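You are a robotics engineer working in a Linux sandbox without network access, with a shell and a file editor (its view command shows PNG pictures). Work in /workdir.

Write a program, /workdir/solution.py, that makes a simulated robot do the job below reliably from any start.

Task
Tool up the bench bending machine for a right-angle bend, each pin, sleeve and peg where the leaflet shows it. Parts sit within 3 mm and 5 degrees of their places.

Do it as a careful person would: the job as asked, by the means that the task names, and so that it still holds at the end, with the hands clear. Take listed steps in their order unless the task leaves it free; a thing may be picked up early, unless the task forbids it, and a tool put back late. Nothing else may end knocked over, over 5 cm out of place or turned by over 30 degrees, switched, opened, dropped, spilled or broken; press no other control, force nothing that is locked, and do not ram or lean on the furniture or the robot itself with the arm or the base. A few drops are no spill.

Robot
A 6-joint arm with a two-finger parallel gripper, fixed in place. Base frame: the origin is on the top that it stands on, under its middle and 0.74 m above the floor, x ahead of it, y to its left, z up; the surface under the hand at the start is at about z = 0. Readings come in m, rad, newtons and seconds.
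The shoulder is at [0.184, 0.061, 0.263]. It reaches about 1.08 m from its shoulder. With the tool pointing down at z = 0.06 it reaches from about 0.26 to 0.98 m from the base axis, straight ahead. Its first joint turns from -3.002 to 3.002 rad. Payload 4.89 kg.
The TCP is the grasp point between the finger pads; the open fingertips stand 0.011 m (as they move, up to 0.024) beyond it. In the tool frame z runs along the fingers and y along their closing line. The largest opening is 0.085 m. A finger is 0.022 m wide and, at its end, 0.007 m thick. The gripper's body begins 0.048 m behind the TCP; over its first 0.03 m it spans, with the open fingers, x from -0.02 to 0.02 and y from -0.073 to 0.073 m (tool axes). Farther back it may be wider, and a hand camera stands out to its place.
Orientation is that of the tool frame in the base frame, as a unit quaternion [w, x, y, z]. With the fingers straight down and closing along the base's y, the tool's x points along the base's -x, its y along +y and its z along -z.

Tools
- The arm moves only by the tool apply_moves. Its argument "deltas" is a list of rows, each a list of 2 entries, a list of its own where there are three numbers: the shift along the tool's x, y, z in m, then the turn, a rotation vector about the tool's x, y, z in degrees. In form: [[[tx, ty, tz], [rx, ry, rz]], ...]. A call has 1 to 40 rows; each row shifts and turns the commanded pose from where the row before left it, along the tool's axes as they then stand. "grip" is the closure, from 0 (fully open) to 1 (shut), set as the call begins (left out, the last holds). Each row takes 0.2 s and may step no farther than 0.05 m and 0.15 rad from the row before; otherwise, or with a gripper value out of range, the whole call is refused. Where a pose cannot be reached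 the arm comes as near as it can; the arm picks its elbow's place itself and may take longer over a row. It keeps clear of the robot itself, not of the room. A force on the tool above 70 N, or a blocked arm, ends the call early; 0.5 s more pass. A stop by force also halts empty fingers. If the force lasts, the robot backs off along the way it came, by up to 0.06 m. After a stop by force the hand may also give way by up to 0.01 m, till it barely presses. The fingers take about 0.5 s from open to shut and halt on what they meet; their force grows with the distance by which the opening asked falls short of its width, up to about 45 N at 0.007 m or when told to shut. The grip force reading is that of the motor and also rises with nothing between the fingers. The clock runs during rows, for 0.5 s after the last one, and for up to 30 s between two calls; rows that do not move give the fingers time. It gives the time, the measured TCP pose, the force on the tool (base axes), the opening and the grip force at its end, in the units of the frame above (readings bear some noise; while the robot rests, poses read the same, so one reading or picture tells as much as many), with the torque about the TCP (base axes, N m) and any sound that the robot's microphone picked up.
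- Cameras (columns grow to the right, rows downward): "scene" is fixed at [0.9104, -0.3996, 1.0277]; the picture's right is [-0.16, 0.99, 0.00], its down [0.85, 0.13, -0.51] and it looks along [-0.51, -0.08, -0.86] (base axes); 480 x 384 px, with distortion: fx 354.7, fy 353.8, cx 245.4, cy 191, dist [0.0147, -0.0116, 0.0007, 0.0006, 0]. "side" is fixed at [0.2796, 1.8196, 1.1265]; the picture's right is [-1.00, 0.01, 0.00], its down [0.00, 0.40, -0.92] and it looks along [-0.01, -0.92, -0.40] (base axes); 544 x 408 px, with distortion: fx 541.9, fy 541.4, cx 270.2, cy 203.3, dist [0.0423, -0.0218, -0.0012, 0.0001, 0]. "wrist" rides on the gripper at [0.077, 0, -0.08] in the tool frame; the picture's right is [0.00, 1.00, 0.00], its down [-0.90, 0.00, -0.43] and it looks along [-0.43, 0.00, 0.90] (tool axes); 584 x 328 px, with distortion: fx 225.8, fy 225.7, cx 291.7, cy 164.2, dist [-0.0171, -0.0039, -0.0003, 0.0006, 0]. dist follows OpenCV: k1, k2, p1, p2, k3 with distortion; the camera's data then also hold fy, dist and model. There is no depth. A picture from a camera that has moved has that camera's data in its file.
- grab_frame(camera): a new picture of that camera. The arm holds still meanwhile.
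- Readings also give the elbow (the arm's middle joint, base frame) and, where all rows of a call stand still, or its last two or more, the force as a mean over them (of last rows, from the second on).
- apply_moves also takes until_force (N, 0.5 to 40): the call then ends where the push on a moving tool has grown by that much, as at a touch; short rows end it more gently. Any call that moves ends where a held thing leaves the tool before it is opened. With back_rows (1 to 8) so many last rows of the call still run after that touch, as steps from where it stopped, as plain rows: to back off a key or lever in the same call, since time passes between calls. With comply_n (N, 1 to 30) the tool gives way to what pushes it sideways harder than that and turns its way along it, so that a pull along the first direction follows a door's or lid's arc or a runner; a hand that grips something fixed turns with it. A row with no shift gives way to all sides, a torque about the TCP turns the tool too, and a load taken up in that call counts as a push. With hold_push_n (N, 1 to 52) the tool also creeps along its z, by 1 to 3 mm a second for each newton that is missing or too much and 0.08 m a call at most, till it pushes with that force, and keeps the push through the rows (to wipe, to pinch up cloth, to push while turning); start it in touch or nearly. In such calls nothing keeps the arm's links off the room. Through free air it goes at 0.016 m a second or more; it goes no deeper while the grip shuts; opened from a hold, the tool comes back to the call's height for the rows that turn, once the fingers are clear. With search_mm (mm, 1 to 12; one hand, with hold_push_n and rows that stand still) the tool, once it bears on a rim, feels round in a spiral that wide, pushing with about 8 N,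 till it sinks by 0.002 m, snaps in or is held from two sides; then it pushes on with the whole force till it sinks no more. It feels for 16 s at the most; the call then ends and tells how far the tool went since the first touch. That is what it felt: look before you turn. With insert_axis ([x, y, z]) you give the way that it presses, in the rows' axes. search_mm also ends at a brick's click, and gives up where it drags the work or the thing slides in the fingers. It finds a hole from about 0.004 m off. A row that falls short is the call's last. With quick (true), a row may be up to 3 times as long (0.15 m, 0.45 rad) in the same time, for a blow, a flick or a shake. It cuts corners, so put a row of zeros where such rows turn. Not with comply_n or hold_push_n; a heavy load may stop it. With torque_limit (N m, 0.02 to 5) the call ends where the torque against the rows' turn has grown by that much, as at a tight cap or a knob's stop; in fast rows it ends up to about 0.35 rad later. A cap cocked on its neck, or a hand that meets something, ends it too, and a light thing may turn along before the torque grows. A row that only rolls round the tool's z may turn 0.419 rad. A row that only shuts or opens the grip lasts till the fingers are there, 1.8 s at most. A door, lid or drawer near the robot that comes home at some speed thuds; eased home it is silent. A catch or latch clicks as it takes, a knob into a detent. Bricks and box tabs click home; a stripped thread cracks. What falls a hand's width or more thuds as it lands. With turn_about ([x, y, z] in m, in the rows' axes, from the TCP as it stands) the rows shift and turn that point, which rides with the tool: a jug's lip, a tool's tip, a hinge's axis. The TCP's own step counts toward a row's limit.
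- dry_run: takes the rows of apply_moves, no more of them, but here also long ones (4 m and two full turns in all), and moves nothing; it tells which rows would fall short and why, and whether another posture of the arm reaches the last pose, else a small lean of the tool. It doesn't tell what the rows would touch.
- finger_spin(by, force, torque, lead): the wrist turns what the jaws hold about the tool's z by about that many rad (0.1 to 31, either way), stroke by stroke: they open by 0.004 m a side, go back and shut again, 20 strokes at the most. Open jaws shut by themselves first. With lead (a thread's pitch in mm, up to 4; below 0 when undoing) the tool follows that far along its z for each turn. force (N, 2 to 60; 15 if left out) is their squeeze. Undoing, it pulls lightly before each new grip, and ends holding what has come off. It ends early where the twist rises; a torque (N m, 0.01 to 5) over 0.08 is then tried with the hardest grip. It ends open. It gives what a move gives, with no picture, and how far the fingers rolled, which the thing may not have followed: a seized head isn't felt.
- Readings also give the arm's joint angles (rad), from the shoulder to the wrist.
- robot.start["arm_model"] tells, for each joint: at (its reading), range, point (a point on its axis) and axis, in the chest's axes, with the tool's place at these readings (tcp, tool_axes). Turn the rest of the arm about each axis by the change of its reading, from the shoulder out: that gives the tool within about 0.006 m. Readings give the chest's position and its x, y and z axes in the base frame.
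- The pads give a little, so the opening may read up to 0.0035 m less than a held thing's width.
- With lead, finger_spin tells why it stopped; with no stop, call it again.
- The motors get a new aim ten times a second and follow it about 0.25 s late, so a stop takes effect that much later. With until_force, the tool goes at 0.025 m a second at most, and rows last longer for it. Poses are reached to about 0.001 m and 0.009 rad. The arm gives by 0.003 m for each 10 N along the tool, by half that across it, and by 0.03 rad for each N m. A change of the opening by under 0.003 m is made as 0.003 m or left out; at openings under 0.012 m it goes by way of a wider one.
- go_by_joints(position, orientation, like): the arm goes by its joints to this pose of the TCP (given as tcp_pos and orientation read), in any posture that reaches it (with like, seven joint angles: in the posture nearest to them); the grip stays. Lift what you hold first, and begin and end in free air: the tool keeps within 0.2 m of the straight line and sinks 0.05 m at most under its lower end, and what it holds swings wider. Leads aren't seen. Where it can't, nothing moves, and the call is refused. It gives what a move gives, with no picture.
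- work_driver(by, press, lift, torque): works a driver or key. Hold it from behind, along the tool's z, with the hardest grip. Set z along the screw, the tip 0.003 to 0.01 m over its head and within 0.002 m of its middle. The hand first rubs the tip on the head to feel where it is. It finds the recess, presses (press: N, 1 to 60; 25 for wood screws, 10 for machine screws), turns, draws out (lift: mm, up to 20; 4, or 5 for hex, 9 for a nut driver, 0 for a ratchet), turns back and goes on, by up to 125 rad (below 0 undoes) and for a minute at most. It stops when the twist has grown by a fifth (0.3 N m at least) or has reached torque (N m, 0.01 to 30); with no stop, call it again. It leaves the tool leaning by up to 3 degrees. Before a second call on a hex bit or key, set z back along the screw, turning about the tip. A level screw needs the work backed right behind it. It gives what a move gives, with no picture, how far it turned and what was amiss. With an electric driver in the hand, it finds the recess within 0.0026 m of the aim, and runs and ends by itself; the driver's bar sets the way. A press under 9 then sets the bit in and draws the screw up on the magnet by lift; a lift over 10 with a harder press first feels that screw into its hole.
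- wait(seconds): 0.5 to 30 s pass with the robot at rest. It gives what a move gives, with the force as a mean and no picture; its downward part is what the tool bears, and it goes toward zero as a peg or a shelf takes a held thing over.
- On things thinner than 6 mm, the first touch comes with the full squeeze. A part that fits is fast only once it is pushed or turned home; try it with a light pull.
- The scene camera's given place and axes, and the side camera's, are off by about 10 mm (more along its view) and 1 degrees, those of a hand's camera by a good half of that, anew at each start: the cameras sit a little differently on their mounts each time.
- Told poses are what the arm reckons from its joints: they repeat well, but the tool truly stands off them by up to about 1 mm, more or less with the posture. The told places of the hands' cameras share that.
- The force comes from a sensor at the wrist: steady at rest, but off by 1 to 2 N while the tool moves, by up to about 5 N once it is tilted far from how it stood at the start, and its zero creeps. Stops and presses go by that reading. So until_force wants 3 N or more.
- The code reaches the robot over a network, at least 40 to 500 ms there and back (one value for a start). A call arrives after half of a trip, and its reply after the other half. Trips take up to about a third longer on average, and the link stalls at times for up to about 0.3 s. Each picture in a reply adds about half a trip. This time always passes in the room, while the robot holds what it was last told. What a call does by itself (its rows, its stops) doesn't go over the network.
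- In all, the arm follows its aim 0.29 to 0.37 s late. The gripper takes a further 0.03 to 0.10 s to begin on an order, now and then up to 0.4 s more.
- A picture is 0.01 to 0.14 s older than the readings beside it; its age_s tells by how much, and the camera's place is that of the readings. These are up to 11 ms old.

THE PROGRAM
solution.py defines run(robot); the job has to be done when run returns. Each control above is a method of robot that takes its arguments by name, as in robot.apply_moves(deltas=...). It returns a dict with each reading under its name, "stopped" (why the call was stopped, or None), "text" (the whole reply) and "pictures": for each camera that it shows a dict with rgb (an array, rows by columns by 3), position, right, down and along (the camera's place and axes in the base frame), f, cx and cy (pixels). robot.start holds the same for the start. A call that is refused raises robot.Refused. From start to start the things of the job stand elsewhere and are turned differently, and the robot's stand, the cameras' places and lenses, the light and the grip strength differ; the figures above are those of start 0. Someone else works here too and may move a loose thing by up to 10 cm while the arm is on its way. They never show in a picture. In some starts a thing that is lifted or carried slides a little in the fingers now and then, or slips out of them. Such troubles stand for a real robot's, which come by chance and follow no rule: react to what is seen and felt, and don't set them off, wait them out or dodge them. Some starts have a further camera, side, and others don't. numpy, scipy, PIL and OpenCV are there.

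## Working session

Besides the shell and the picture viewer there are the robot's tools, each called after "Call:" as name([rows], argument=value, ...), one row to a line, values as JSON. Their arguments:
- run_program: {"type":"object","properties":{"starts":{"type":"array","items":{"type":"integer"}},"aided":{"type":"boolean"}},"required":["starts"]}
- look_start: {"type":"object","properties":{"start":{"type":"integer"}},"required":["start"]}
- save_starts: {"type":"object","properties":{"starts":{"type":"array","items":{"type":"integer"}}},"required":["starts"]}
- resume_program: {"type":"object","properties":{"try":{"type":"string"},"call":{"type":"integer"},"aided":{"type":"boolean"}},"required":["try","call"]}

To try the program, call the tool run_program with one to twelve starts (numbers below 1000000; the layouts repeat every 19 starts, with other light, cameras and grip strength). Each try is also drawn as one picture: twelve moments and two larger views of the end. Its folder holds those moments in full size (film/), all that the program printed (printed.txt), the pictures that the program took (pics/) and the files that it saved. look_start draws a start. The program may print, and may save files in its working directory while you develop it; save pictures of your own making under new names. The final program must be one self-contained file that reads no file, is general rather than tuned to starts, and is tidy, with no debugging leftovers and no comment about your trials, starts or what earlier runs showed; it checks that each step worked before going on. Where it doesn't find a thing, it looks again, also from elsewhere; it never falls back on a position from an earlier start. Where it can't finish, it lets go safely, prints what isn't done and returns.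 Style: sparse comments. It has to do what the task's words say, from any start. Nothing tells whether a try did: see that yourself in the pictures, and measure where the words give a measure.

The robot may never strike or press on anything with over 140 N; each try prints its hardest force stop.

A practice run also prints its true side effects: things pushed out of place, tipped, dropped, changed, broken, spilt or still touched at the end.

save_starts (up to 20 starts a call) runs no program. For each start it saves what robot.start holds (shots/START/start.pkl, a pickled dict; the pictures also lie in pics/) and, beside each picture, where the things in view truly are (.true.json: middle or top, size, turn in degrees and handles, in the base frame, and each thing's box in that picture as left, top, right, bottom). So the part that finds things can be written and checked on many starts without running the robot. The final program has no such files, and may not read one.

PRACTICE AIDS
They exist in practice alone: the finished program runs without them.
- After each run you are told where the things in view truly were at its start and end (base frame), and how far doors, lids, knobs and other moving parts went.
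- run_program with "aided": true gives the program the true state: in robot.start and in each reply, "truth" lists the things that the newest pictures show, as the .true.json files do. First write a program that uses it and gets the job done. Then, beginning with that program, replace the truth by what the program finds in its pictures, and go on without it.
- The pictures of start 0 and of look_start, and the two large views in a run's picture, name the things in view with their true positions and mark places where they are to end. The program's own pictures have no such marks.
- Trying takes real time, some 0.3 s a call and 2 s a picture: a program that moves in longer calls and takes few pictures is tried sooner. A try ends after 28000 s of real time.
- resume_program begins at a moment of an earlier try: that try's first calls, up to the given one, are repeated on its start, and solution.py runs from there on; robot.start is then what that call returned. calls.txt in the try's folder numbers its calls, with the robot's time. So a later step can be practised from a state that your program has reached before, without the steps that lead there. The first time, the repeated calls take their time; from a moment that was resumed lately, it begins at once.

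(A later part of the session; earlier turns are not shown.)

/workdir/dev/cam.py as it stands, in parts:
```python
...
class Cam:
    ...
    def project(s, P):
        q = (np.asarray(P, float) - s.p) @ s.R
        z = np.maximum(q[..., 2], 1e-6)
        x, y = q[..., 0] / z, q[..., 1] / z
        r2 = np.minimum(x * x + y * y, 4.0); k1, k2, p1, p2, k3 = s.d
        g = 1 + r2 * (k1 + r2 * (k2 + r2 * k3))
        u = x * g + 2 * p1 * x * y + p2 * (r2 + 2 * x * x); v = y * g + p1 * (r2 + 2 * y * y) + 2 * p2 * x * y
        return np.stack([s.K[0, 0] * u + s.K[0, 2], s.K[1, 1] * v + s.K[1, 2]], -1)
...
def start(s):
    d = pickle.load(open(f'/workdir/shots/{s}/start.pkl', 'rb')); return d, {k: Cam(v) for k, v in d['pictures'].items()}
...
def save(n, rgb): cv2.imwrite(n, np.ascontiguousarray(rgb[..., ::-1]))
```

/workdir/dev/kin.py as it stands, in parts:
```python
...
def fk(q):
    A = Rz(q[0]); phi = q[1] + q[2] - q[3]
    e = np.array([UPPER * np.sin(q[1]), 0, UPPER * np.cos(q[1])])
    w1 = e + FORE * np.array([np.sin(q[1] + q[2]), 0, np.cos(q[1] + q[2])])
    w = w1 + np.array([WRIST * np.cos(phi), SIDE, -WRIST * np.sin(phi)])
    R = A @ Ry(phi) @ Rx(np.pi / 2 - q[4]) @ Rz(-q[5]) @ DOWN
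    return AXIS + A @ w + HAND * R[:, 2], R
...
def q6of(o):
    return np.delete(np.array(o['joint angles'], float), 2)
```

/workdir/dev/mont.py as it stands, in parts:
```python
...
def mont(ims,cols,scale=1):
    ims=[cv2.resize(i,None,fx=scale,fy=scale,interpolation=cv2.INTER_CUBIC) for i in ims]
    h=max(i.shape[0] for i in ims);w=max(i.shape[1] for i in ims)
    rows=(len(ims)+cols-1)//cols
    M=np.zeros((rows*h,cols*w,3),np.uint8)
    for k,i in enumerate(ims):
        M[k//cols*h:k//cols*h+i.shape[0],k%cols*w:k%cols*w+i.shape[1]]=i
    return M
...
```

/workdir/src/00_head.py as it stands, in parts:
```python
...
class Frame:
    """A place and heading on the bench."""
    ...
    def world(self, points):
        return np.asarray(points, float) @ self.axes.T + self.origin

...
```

```bash
cd /workdir && cat dev/cam.py dev/base.py dev/geo.py dev/findm.py dev/mont.py
```

```text
import numpy as np, cv2, pickle, json
class Cam:
    def __init__(s, d):
        s.rgb = np.asarray(d['rgb']); s.h, s.w = s.rgb.shape[:2]
        s.p = np.array(d['position'], float)
        U, _, V = np.linalg.svd(np.array([d['right'], d['down'], d['along']], float).T); s.R = U @ V
        s.K = np.array([[d['f'], 0, d['cx']], [0, d.get('fy', d['f']), d['cy']], [0, 0, 1.]])
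        s.d = np.array(d.get('dist', [0] * 5), float)
    def project(s, P):
        q = (np.asarray(P, float) - s.p) @ s.R
        z = np.maximum(q[..., 2], 1e-6)
        x, y = q[..., 0] / z, q[..., 1] / z
        r2 = np.minimum(x * x + y * y, 4.0); k1, k2, p1, p2, k3 = s.d
        g = 1 + r2 * (k1 + r2 * (k2 + r2 * k3))
        u = x * g + 2 * p1 * x * y + p2 * (r2 + 2 * x * x); v = y * g + p1 * (r2 + 2 * y * y) + 2 * p2 * x * y
        return np.stack([s.K[0, 0] * u + s.K[0, 2], s.K[1, 1] * v + s.K[1, 2]], -1)
    def ray(s, uv):
        n = cv2.undistortPoints(np.asarray(uv, float).reshape(-1, 1, 2), s.K, s.d).reshape(-1, 2)
        r = np.c_[n, np.ones(len(n))] @ s.R.T
        return r / np.linalg.norm(r, axis=1, keepdims=True)
    def on(s, uv, z):
        r = s.ray(uv); return s.p + r * ((z - s.p[2]) / r[:, 2])[:, None]
    def warp(s, o, ex, ey, nx, ny):
        i, j = np.meshgrid(np.arange(nx), np.arange(ny))
        uv = s.project(np.asarray(o) + i[..., None] * np.asarray(ex) + j[..., None] * np.asarray(ey)).astype(np.float32)
        return cv2.remap(s.rgb, uv[..., 0], uv[..., 1], cv2.INTER_CUBIC)
def tri(cams, uvs):
    A = np.zeros((3, 3)); b = np.zeros(3)
    for c, uv in zip(cams, uvs):
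        r = c.ray([uv])[0]; M = np.eye(3) - np.outer(r, r); A += M; b += M @ c.p
    return np.linalg.solve(A, b)
def start(s):
    d = pickle.load(open(f'/workdir/shots/{s}/start.pkl', 'rb')); return d, {k: Cam(v) for k, v in d['pictures'].items()}
def truth(s):
    T = {}
    import glob
    for f in glob.glob(f'/workdir/shots/{s}/pics/*.true.json'):
        for t in json.load(open(f))['things']: T[(t['name'], tuple(t['centre']))] = t
    return list(T.values())
def save(n, rgb): cv2.imwrite(n, np.ascontiguousarray(rgb[..., ::-1]))
import numpy as np, cv2, pickle
from scipy.spatial.transform import Rotation as Rot

def q2R(q):
    return Rot.from_quat([q[1], q[2], q[3], q[0]]).as_matrix()
def R2q(R):
    x, y, z, w = Rot.from_matrix(R).as_quat()
    return [float(w), float(x), float(y), float(z)]
def unit(v):
    v = np.asarray(v, float); return v / np.linalg.norm(v)
def down(yaw, tilt=0.0):
    R = np.array([[-1., 0, 0], [0, 1, 0], [0, 0, -1]])
    return Rot.from_euler('z', yaw).as_matrix() @ R @ Rot.from_euler('y', -tilt).as_matrix()
class Arm:
    def __init__(s, robot):
        s.r = robot; s.take(robot.start); s.cp, s.cR = s.p.copy(), s.R.copy(); s.n=0
    def take(s, o):
        s.o = o; s.p = np.array(o['tcp_pos'], float); s.R = q2R(o['orientation']); return o
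    def rows(s, p, R, step=0.045, turn=0.13):
        p0, R0 = s.cp, s.cR
        rv = Rot.from_matrix(R0.T @ R).as_rotvec()
        n = max(1, int(np.ceil(max(np.linalg.norm(p - p0) / step, np.linalg.norm(rv) / turn))))
        out = []
        for i in range(n):
            Ri = R0 @ Rot.from_rotvec(rv * i / n).as_matrix()
            out.append([(Ri.T @ (p - p0) / n).tolist(), np.degrees(rv / n).tolist()])
        return out
    def move(s, p, R=None, step=0.035, turn=0.12, **kw):
        p = np.array(p, float); R = s.cR if R is None else R
        rows = s.rows(p, R, step, turn)
        for i in range(0, len(rows), 40):
            o = s.take(s.r.apply_moves(deltas=rows[i:i + 40], **kw))
            if o['stopped'] or 'out of reach' in o['text']:
                print(o['text']); s.cp, s.cR = s.p.copy(), s.R.copy(); return None
        s.cp, s.cR = p, R
        print('move', np.round(p, 4), 'err', np.round((s.p - p) * 1000, 1), np.round(np.degrees(Rot.from_matrix(s.R @ R.T).as_rotvec()), 2), o['contact_force'], o['joint angles'])
        return o
    def dry(s, p, R):
        return s.r.dry_run(deltas=s.rows(np.array(p, float), R))
    def snap(s, name, cam='wrist'):
        o = s.r.grab_frame(camera=cam)
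        pickle.dump(o, open(name + '.pkl', 'wb'))
        return o
import sys; sys.path.insert(0,'dev')
from cam import *
from mont import mont
from scipy.optimize import least_squares
from scipy.spatial.transform import Rotation as Rot
from scipy.ndimage import map_coordinates
D='runs/007_start3/'
C=[Cam(pickle.load(open(D+'m%d.pkl'%k,'rb'))['pictures']['wrist']) for k in range(8)]
ctr=[(283,111),(864-584,109),(1435-1168,140),(287,489-328),(848-584,468-328),(1446-1168,429-328),(316,776-656),(901-584,781-656)]
P=tri(C,ctr); print(P)
Q=tri([C[0],C[1],C[2],C[4]],[(195,130),(758-584,131),(1448-1168,230),(861-584,580-328)]); print(Q)
yaw=np.arctan2(*(Q-P)[[1,0]])-np.pi/2
ex=np.array([np.cos(yaw),np.sin(yaw),0]);ey=np.array([-np.sin(yaw),np.cos(yaw),0])
px=0.0005
im=C[4].warp(P-ex*0.22+ey*0.16,ex*px,-ey*px,880,640)
im2=C[6].warp(P-ex*0.22+ey*0.16,ex*px,-ey*px,880,640)
M=mont([im,im2],2)
for k in range(0,880,40):
    cv2.line(M,(k,0),(k,10),(255,255,0)); cv2.line(M,(880+k,0),(880+k,10),(255,255,0))
save('tmp/a.png',M)
G=[(x,y,.0115) for x in(-.058,0,.058) for y in (-.058,0,.058)]+[(x,y,.0115) for x in(-.138,.138) for y in (.074,.03,-.014,-.058,-.102)]+[(.114*np.cos(a),.114*np.sin(a),.005) for a in np.radians([45,90,135])]
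G=np.array(G)
def hole(c,ctr,r,span=0.004,gam=1.0):
    g=(c.rgb.astype(np.float32)/255)[...,:2].mean(2)**gam
    a=np.linspace(0,2*np.pi,36,endpoint=False); d=np.c_[np.cos(a),np.sin(a),0*a]
    for it in range(3):
        t=r+np.linspace(-span,span,41)
        uv=c.project(ctr+d[:,None]*t[None,:,None])
        if uv.min()<2 or uv[...,0].max()>c.w-3 or uv[...,1].max()>c.h-3: return None
        v=map_coordinates(g,[uv[...,1],uv[...,0]],order=3)
        gr=np.gradient(v,axis=1); k=np.clip(gr.argmax(1),1,39); i=np.arange(36)
        y0,y1,y2=gr[i,k-1],gr[i,k],gr[i,k+1]
        e=t[k]+np.clip(0.5*(y0-y2)/(y0-2*y1+y2-1e-12),-1,1)*(t[1]-t[0])
        A=np.c_[d[:,:2],np.ones(36)]; w=np.ones(36)
        for _ in range(5):
            x=np.linalg.lstsq(A*w[:,None],e*w,rcond=None)[0]; res=e-A@x; w=1/np.sqrt(1+(res/0.0003)**2)
        ctr=ctr+[x[0],x[1],0]; span=0.0025
    if np.percentile(abs(res),85)>0.0004 or abs(x[2]-r)>0.001: return None
    return ctr,x[2]
for gam in (1.0,2.2):
    obs=[]
    for k,c in enumerate(C):
        for j,g in enumerate(G):
            h=hole(c,P+ex*g[0]+ey*g[1],g[2],gam=gam)
            if h: obs.append((k,j,c.project(h[0]),h[1]))
    print(len(obs),'r',np.mean([o[3] for o in obs if o[1]<9]),np.mean([o[3] for o in obs if 9<=o[1]<19]),np.mean([o[3] for o in obs if o[1]>=19]))
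    import copy
    def cams(x):
        out=[]
        for c in C:
            d=copy.copy(c); d.p=c.p+c.R@x[:3]; d.R=c.R@Rot.from_rotvec(x[3:6]).as_matrix(); out.append(d)
        return out
    def res(x,free):
        cs=cams(x); pts=np.c_[G[:,:2],np.zeros(len(G))]
        if free: pts=pts+x[10:].reshape(-1,3)
        W=pts@Rot.from_euler('z',x[9]).as_matrix().T+x[6:9]
        r=np.concatenate([cs[k].project(W[j])-uv for k,j,uv,_ in obs])
        return np.r_[r,x[10:]*30]
    for free in (0,1):
        x0=np.r_[np.zeros(6),P,yaw,np.zeros(len(G)*3*free)]
        r=least_squares(res,x0,args=(free,),x_scale=0.001)
        print('rms',np.sqrt(np.mean(r.fun[:2*len(obs)]**2)),'t',r.x[:3].round(5),'rot',np.degrees(r.x[3:6]).round(2),r.x[6:10].round(5))
        if free and gam==1: print((r.x[10:].reshape(-1,3)*1000).round(2).T)
        if not free: print([np.mean([r.fun[2*i:2*i+2] for i,o in enumerate(obs) if o[0]==k],0).round(2).tolist() for k in range(8)])
import sys; sys.path.insert(0,'dev')
from cam import *
from mont import mont
exec(open('src/00_head.py').read())
def machine_template(px):
    x,y=np.meshgrid(np.arange(-0.16,0.1601,0.001),np.arange(-0.13,0.1301,0.001))
    im=np.zeros(x.shape+(3,),np.float32); im[:]=(205,160,90)
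    im[abs(x)>0.117]=(125,110,98); r=np.hypot(x,y); im[r<0.1]=(165,145,122); im[abs(r-0.1005)<0.001]=(30,25,20)
    for hx,hy,hr in HOLES: im[np.hypot(x-hx,y-hy)<hr]=(35,33,32)
    for lx,ly in ((-0.098,0.102),(0.024,0.119),(0.098,0.102)): im[(abs(x-lx)<0.014)&(abs(y-ly)<0.007)]=(215,210,205)
    return cv2.resize(im,(int(round(.32/px)),int(round(.26/px))),interpolation=cv2.INTER_AREA)
def feats(im):
    im=im.astype(np.float32)+8
    warm=(im[...,0]-im[...,2])/im.sum(2); l=np.log(im.sum(2))
    return cv2.GaussianBlur(warm,(0,0),0.7), cv2.GaussianBlur(l,(0,0),0.7)-cv2.GaussianBlur(l,(0,0),3.5)
def find(c,px=0.004):
    n=int(2.2/px); T=feats(machine_template(px)); F=feats(c.warp([-1.0,-1.1,TOP],[px,0,0],[0,px,0],n,n))
    m=cv2.blur(F[0],(60,60)); 
    best=[]
    for yaw in np.radians(np.arange(0,360,3)):
        A=cv2.getRotationMatrix2D((n/2,n/2),np.degrees(yaw),1)
        s=sum(cv2.matchTemplate(cv2.warpAffine(f,A,(n,n))+np.random.default_rng(0).normal(size=(n,n)).astype(np.float32)*.002,t,cv2.TM_CCOEFF_NORMED) for f,t in zip(F,T))/2
        _,v,_,l=cv2.minMaxLoc(s); p=cv2.invertAffineTransform(A)@[l[0]+(T[0].shape[1]-1)/2,l[1]+(T[0].shape[0]-1)/2,1]
        best.append((v,p[0]*px-1.0,p[1]*px-1.1,yaw))
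    b=max(best); opp=max(x[0] for x in best if np.cos(x[3]-b[3])<0.5)
    return b,opp
if __name__=='__main__':
    out={}
    for s in range(38):
        d,cs=start(s); r={k:find(c) for k,c in cs.items() if k!='wrist'}
        print(s,' | '.join('%s %.2f (opp %.2f) %.3f %.3f %.0f'%(k,b[0],o,b[1],b[2],np.degrees(b[3])) for k,(b,o) in r.items()),flush=True)
        b=max(v[0] for v in r.values())
        if s%19 not in out or b[0]>out[s%19][0]: out[s%19]=b
    pickle.dump(out,open('tmp/mach.pkl','wb'))
import sys,cv2,numpy as np
def mont(ims,cols,scale=1):
    ims=[cv2.resize(i,None,fx=scale,fy=scale,interpolation=cv2.INTER_CUBIC) for i in ims]
    h=max(i.shape[0] for i in ims);w=max(i.shape[1] for i in ims)
    rows=(len(ims)+cols-1)//cols
    M=np.zeros((rows*h,cols*w,3),np.uint8)
    for k,i in enumerate(ims):
        M[k//cols*h:k//cols*h+i.shape[0],k%cols*w:k%cols*w+i.shape[1]]=i
    return M
if __name__=='__main__':
    out,cols,scale=sys.argv[1],int(sys.argv[2]),float(sys.argv[3])
    ims=[]
    for f in sys.argv[4:]:
        i=cv2.imread(f); cv2.putText(i,f.replace('pics/','').replace('runs/',''),(3,12),0,0.4,(0,255,255),1); ims.append(i)
    cv2.imwrite(out,mont(ims,cols,scale))
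```

```bash
cd /workdir && ls shots/0 shots/0/pics && cat shots/0/pics/000_scene.true.json | head -c 3000; python3 - <<'E'
import pickle
d=pickle.load(open('shots/0/start.pkl','rb'))
for k,v in d.items():
    if k!='pictures': print(k, str(v)[:600])
print({k:{a:(b if a!='rgb' else b.shape) for a,b in v.items()} for k,v in d['pictures'].items()})
E
python3 dev/mont.py tmp/a.png 2 1.6 start0/pics/000_scene.png start0/pics/000_side.png start0/pics/000_wrist.png
```

```text
shots/0:
pics
start.pkl

shots/0/pics:
000_scene.json
000_scene.png
000_scene.true.json
000_side.json
000_side.png
000_side.true.json
000_wrist.json
000_wrist.png
000_wrist.true.json
{"time_s": 0.0, "things": [{"name": "hardened pin", "centre": [0.601, -0.397, 0.039], "size": [0.02, 0.02, 0.078], "yaw": -174.0, "tilt": 0, "foot_top_z": [0.0, 0.078], "box": [255, 273, 263, 287]}, {"name": "large former", "centre": [0.373, -0.248, 0.015], "size": [0.058, 0.058, 0.03], "yaw": 109.0, "tilt": 0, "foot_top_z": [0.0, 0.03], "box": [305, 211, 326, 230]}, {"name": "hardened pin", "centre": [0.569, -0.461, 0.039], "size": [0.02, 0.02, 0.078], "yaw": -77.0, "tilt": 0, "foot_top_z": [0.0, 0.078], "box": [235, 259, 242, 273]}, {"name": "bright roller", "centre": [0.223, -0.156, 0.015], "size": [0.038, 0.038, 0.03], "yaw": -180.0, "tilt": 0, "foot_top_z": [0.0, 0.03], "box": [339, 178, 352, 192]}, {"name": "hardened pin", "centre": [0.547, -0.718, 0.039], "size": [0.02, 0.02, 0.078], "yaw": -24.0, "tilt": 0, "foot_top_z": [0.0, 0.078], "box": [148, 238, 160, 253]}, {"name": "stop sleeve", "centre": [0.023, -0.245, 0.019], "size": [0.038, 0.038, 0.038], "yaw": -180.0, "tilt": 0, "foot_top_z": [0.0, 0.038], "box": [317, 128, 329, 142]}, {"name": "angle peg", "centre": [0.46, -0.579, 0.024], "size": [0.022, 0.022, 0.048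], "yaw": 99.0, "tilt": 0, "foot_top_z": [0.0, 0.049], "box": [203, 222, 210, 233]}, {"name": "pin holder", "centre": [0.532, -0.55, 0.014], "size": [0.104, 0.108, 0.028], "yaw": 142.0, "tilt": 0, "foot_top_z": [0.0, 0.028], "box": [186, 228, 236, 278]}]}stopped None
text time_s: 0.0
tcp_pos: [0.4228, -0.4296, 0.3505]
orientation: [0.0, 0.0, 1.0, 0.001]
contact_force: [0.0, 0.0, 0.0]
wrist_torque: [0.0, 0.0, 0.0]
opening: 0.085
grasp_force: 0.0
joint angles: [-1.11, 0.154, 0.0, 1.649, 1.801, 1.571, -1.11]
elbow: [0.0949, -0.055, 0.683]
chest position: [-0.0003, 0.0001, 0.2629]
chest axes: [[1.0, 0.0, 0.0], [0.0, 1.0, 0.0], [0.0, 0.0, 1.0]]
time_s 0.0
tcp_pos [0.4228, -0.4296, 0.3505]
orientation [0.0, 0.0, 1.0, 0.001]
contact_force [0.0, 0.0, 0.0]
wrist_torque [0.0, 0.0, 0.0]
opening 0.085
grasp_force 0.0
joint angles [-1.11, 0.154, 0.0, 1.649, 1.801, 1.571, -1.11]
elbow [0.0949, -0.055, 0.683]
chest position [-0.0003, 0.0001, 0.2629]
chest axes [[1.0, 0.0, 0.0], [0.0, 1.0, 0.0], [0.0, 0.0, 1.0]]
arm_model {'at': [-1.1102, 0.15307, 0.0, 1.64986, 1.8017, 1.57045, -1.11073], 'range': [[-2.96706, 2.96706], [-1.65806, 1.95477], [0.0, 0.0], [0.03491, 2.86234], [-1.15192, 4.76475], [-2.96706, 2.96706], [-3.05433, 3.05433]], 'point': [[0.06, 0.0, 0.0], [0.1836, 0.0613, 0.0], [0.1836, 0.0613, 0.0], [0.0951, -0.0549, 0.4201], [0.2646, -0.3967, 0.3299], [0.3784, -0.3402, 0.3299], [0.4228, -0.4297, 0.2298]], 'axis': [[0.0, 0.0, 1.0], [0.8958, 0.4444, 0.0], [0.0, 0.0, 0.0], [0.8958, 0.4444, 0.0], [-0.8958, -0.4444, 0.0], [-0.4444, 0.8958, 0.0012], [-0.0002, 0.0012, -1.0]], 'slides': [False, False, False, Fa
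{'scene': {'position': array([ 0.9104, -0.3996,  1.0277]), 'right': array([-0.156 ,  0.9878,  0.    ]), 'down': array([ 0.8474,  0.1338, -0.5139]), 'along': array([-0.5076, -0.0802, -0.8579]), 'f': 354.7, 'cx': 245.4, 'cy': 191.0, 'fy': 353.8, 'dist': array([ 0.0147, -0.0116,  0.0007,  0.0006,  0.    ]), 'model': 'radial', 'age_s': 0.115, 'rgb': (384, 480, 3)}, 'wrist': {'position': array([ 0.3465, -0.4293,  0.4301]), 'right': array([-3.0e-04,  1.0e+00,  1.1e-03]), 'down': array([ 9.028e-01, -3.000e-04,  4.300e-01]), 'along': array([ 0.43  ,  0.0011, -0.9028]), 'f': 225.8, 'cx': 291.7, 'cy': 164.2, 'fy': 225.7, 'dist': array([-0.0171, -0.0039, -0.0003,  0.0006,  0.    ]), 'model': 'radial', 'age_s': 0.089, 'rgb': (328, 584, 3)}, 'side': {'position': array([0.2796, 1.8196, 1.1265]), 'right': array([-1.    ,  0.0085,  0.    ]), 'down': array([ 0.0034,  0.4004, -0.9163]), 'along': array([-0.0077, -0.9163, -0.4004]), 'f': 541.9, 'cx': 270.2, 'cy': 203.3, 'fy': 541.4, 'dist': array([ 0.0423, -0.0218, -0.0012,  0.0001,  0.    ]), 'model': 'radial', 'age_s': 0.09, 'rgb': (408, 544, 3)}}
```

View /workdir/tmp/a.png

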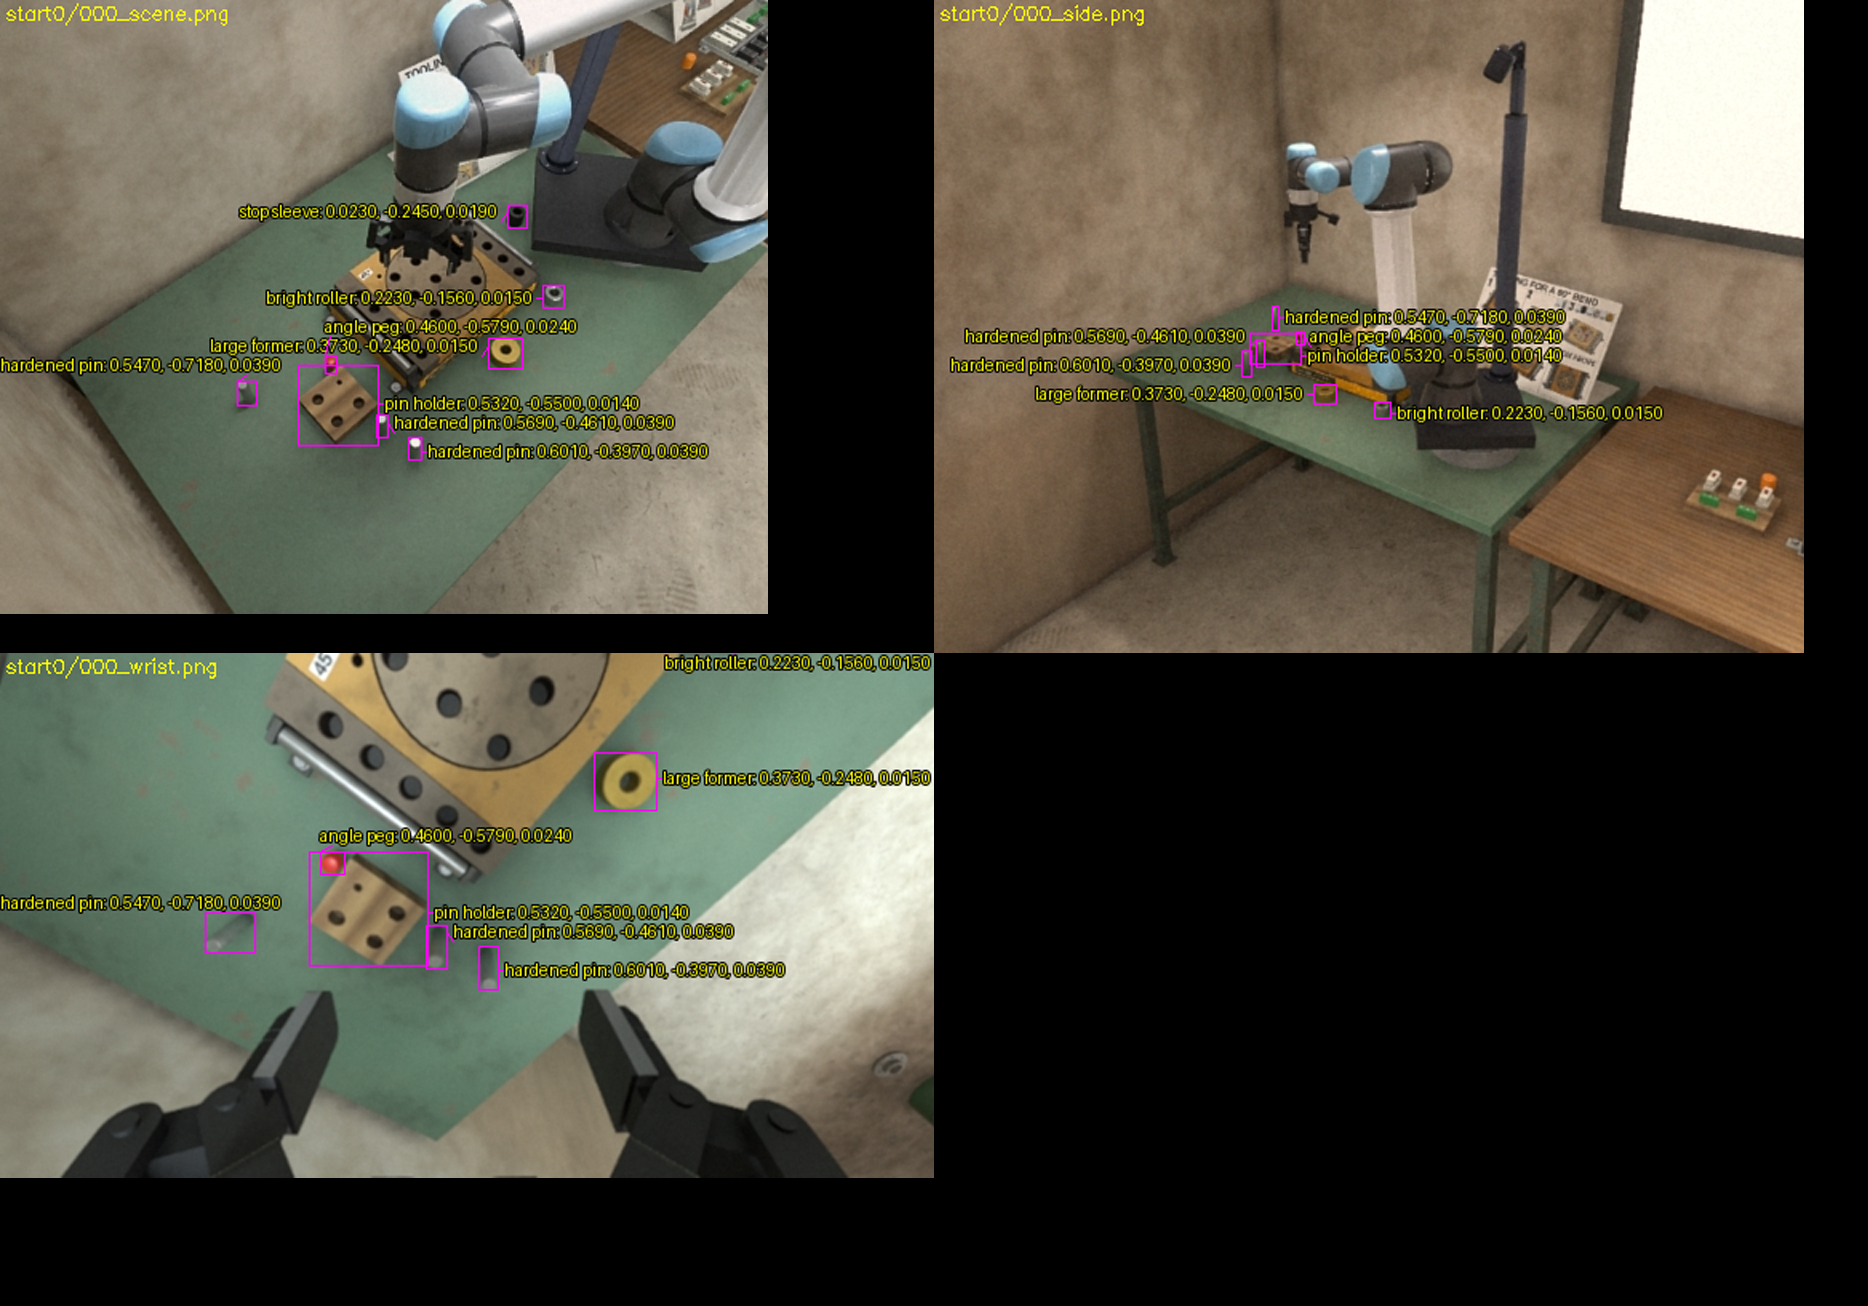

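```bash
cd /workdir && python3 - <<'E'
import sys; sys.path.insert(0,'dev')
from cam import *
from mont import mont
exec(open('dev/kin.py').read())
from base import q2R
for s in range(0,38,4):
    d,_=start(s); p,R=fk(q6of(d)); print(s,np.round((p-d['tcp_pos'])*1000,1),d['chest position'],d['tcp_pos'],np.round(q6of(d),2))
C=[Cam(pickle.load(open('runs/007_start3/m%d.pkl'%k,'rb'))['pictures']['wrist']) for k in range(8)]
exec(open('src/00_head.py').read())
F=Frame(0.17634,-0.54349,-3.938)
ims=[]
def boxl(im,c,lo,hi,col,sc):
    P=np.array([[x,y,z] for x in (lo[0],hi[0]) for y in (lo[1],hi[1]) for z in (lo[2],hi[2])])
    for i in range(8):
        for b in (1,2,4):
            if i&b==0:
                L=F.world(np.linspace(P[i],P[i|b],20)); ok=((L-c.p)@c.R[:,2])>0.03
                uv=(c.project(L[ok])+.5)*sc-.5
                cv2.polylines(im,[np.int32(uv*16)],False,col,1,cv2.LINE_AA,4)
for k in (1,3,5,7):
    c=C[k]; im=cv2.resize(c.rgb,None,fx=1.7,fy=1.7,interpolation=cv2.INTER_CUBIC)
    boxl(im,c,(-.16,-.13,0),(.16,.13,.072),(0,255,255),1.7)
    boxl(im,c,(-.2,-.145,0),(.2,.145,.03),(255,0,255),1.7)
    ims.append(im)
save('tmp/a.png',mont(ims,2))
E
```

```text
0 [ 0.  -0.1  0.1] [-0.0003, 0.0001, 0.2629] [0.4228, -0.4296, 0.3505] [-1.11  0.15  1.65  1.8   1.57 -1.11]
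4 [0.1 0.5 0.3] [-0.0001, 0.0001, 0.2629] [0.6211, 0.12, 0.3532] [-0.02  0.18  1.61  1.79  1.57 -0.03]
8 [-0.2  0.3 -0.9] [-0.0001, -0.0001, 0.2631] [0.0881, -0.446, 0.3184] [-1.81 -0.11  2.    1.9   1.57 -1.81]
12 [ 0.3 -0.4  0.5] [-0.0001, 0.0, 0.263] [0.1679, 0.4221, 0.3252] [ 1.01 -0.14  2.01  1.87  1.57  1.01]
16 [ 0.2 -0.2  0.2] [0.0, -0.0, 0.2629] [0.0708, -0.6282, 0.2822] [-1.77  0.35  1.58  1.93  1.57 -1.77]
20 [ 0.1  0.1 -0.2] [0.0001, 0.0002, 0.2631] [0.3327, -0.3673, 0.343] [-1.23 -0.1   1.93  1.83  1.57 -1.23]
24 [-0.1  0.2 -0.4] [-0.0001, -0.0, 0.263] [0.3033, -0.3235, 0.2851] [-1.26 -0.18  2.16  1.97  1.57 -1.26]
28 [-0.6 -0.1 -0.8] [0.0002, -0.0001, 0.2628] [0.6043, -0.0843, 0.2785] [-0.4   0.18  1.81  1.99  1.57 -0.4 ]
32 [-0.2 -0.6  0.1] [-0.0001, -0.0001, 0.2631] [0.2914, -0.5356, 0.2768] [-1.4   0.26  1.72  1.98  1.57 -1.4 ]
36 [-0.3 -0.3 -0.6] [-0.0002, 0.0001, 0.263] [0.3923, -0.5002, 0.3673] [-1.21  0.24  1.51  1.74  1.57 -1.21]
```

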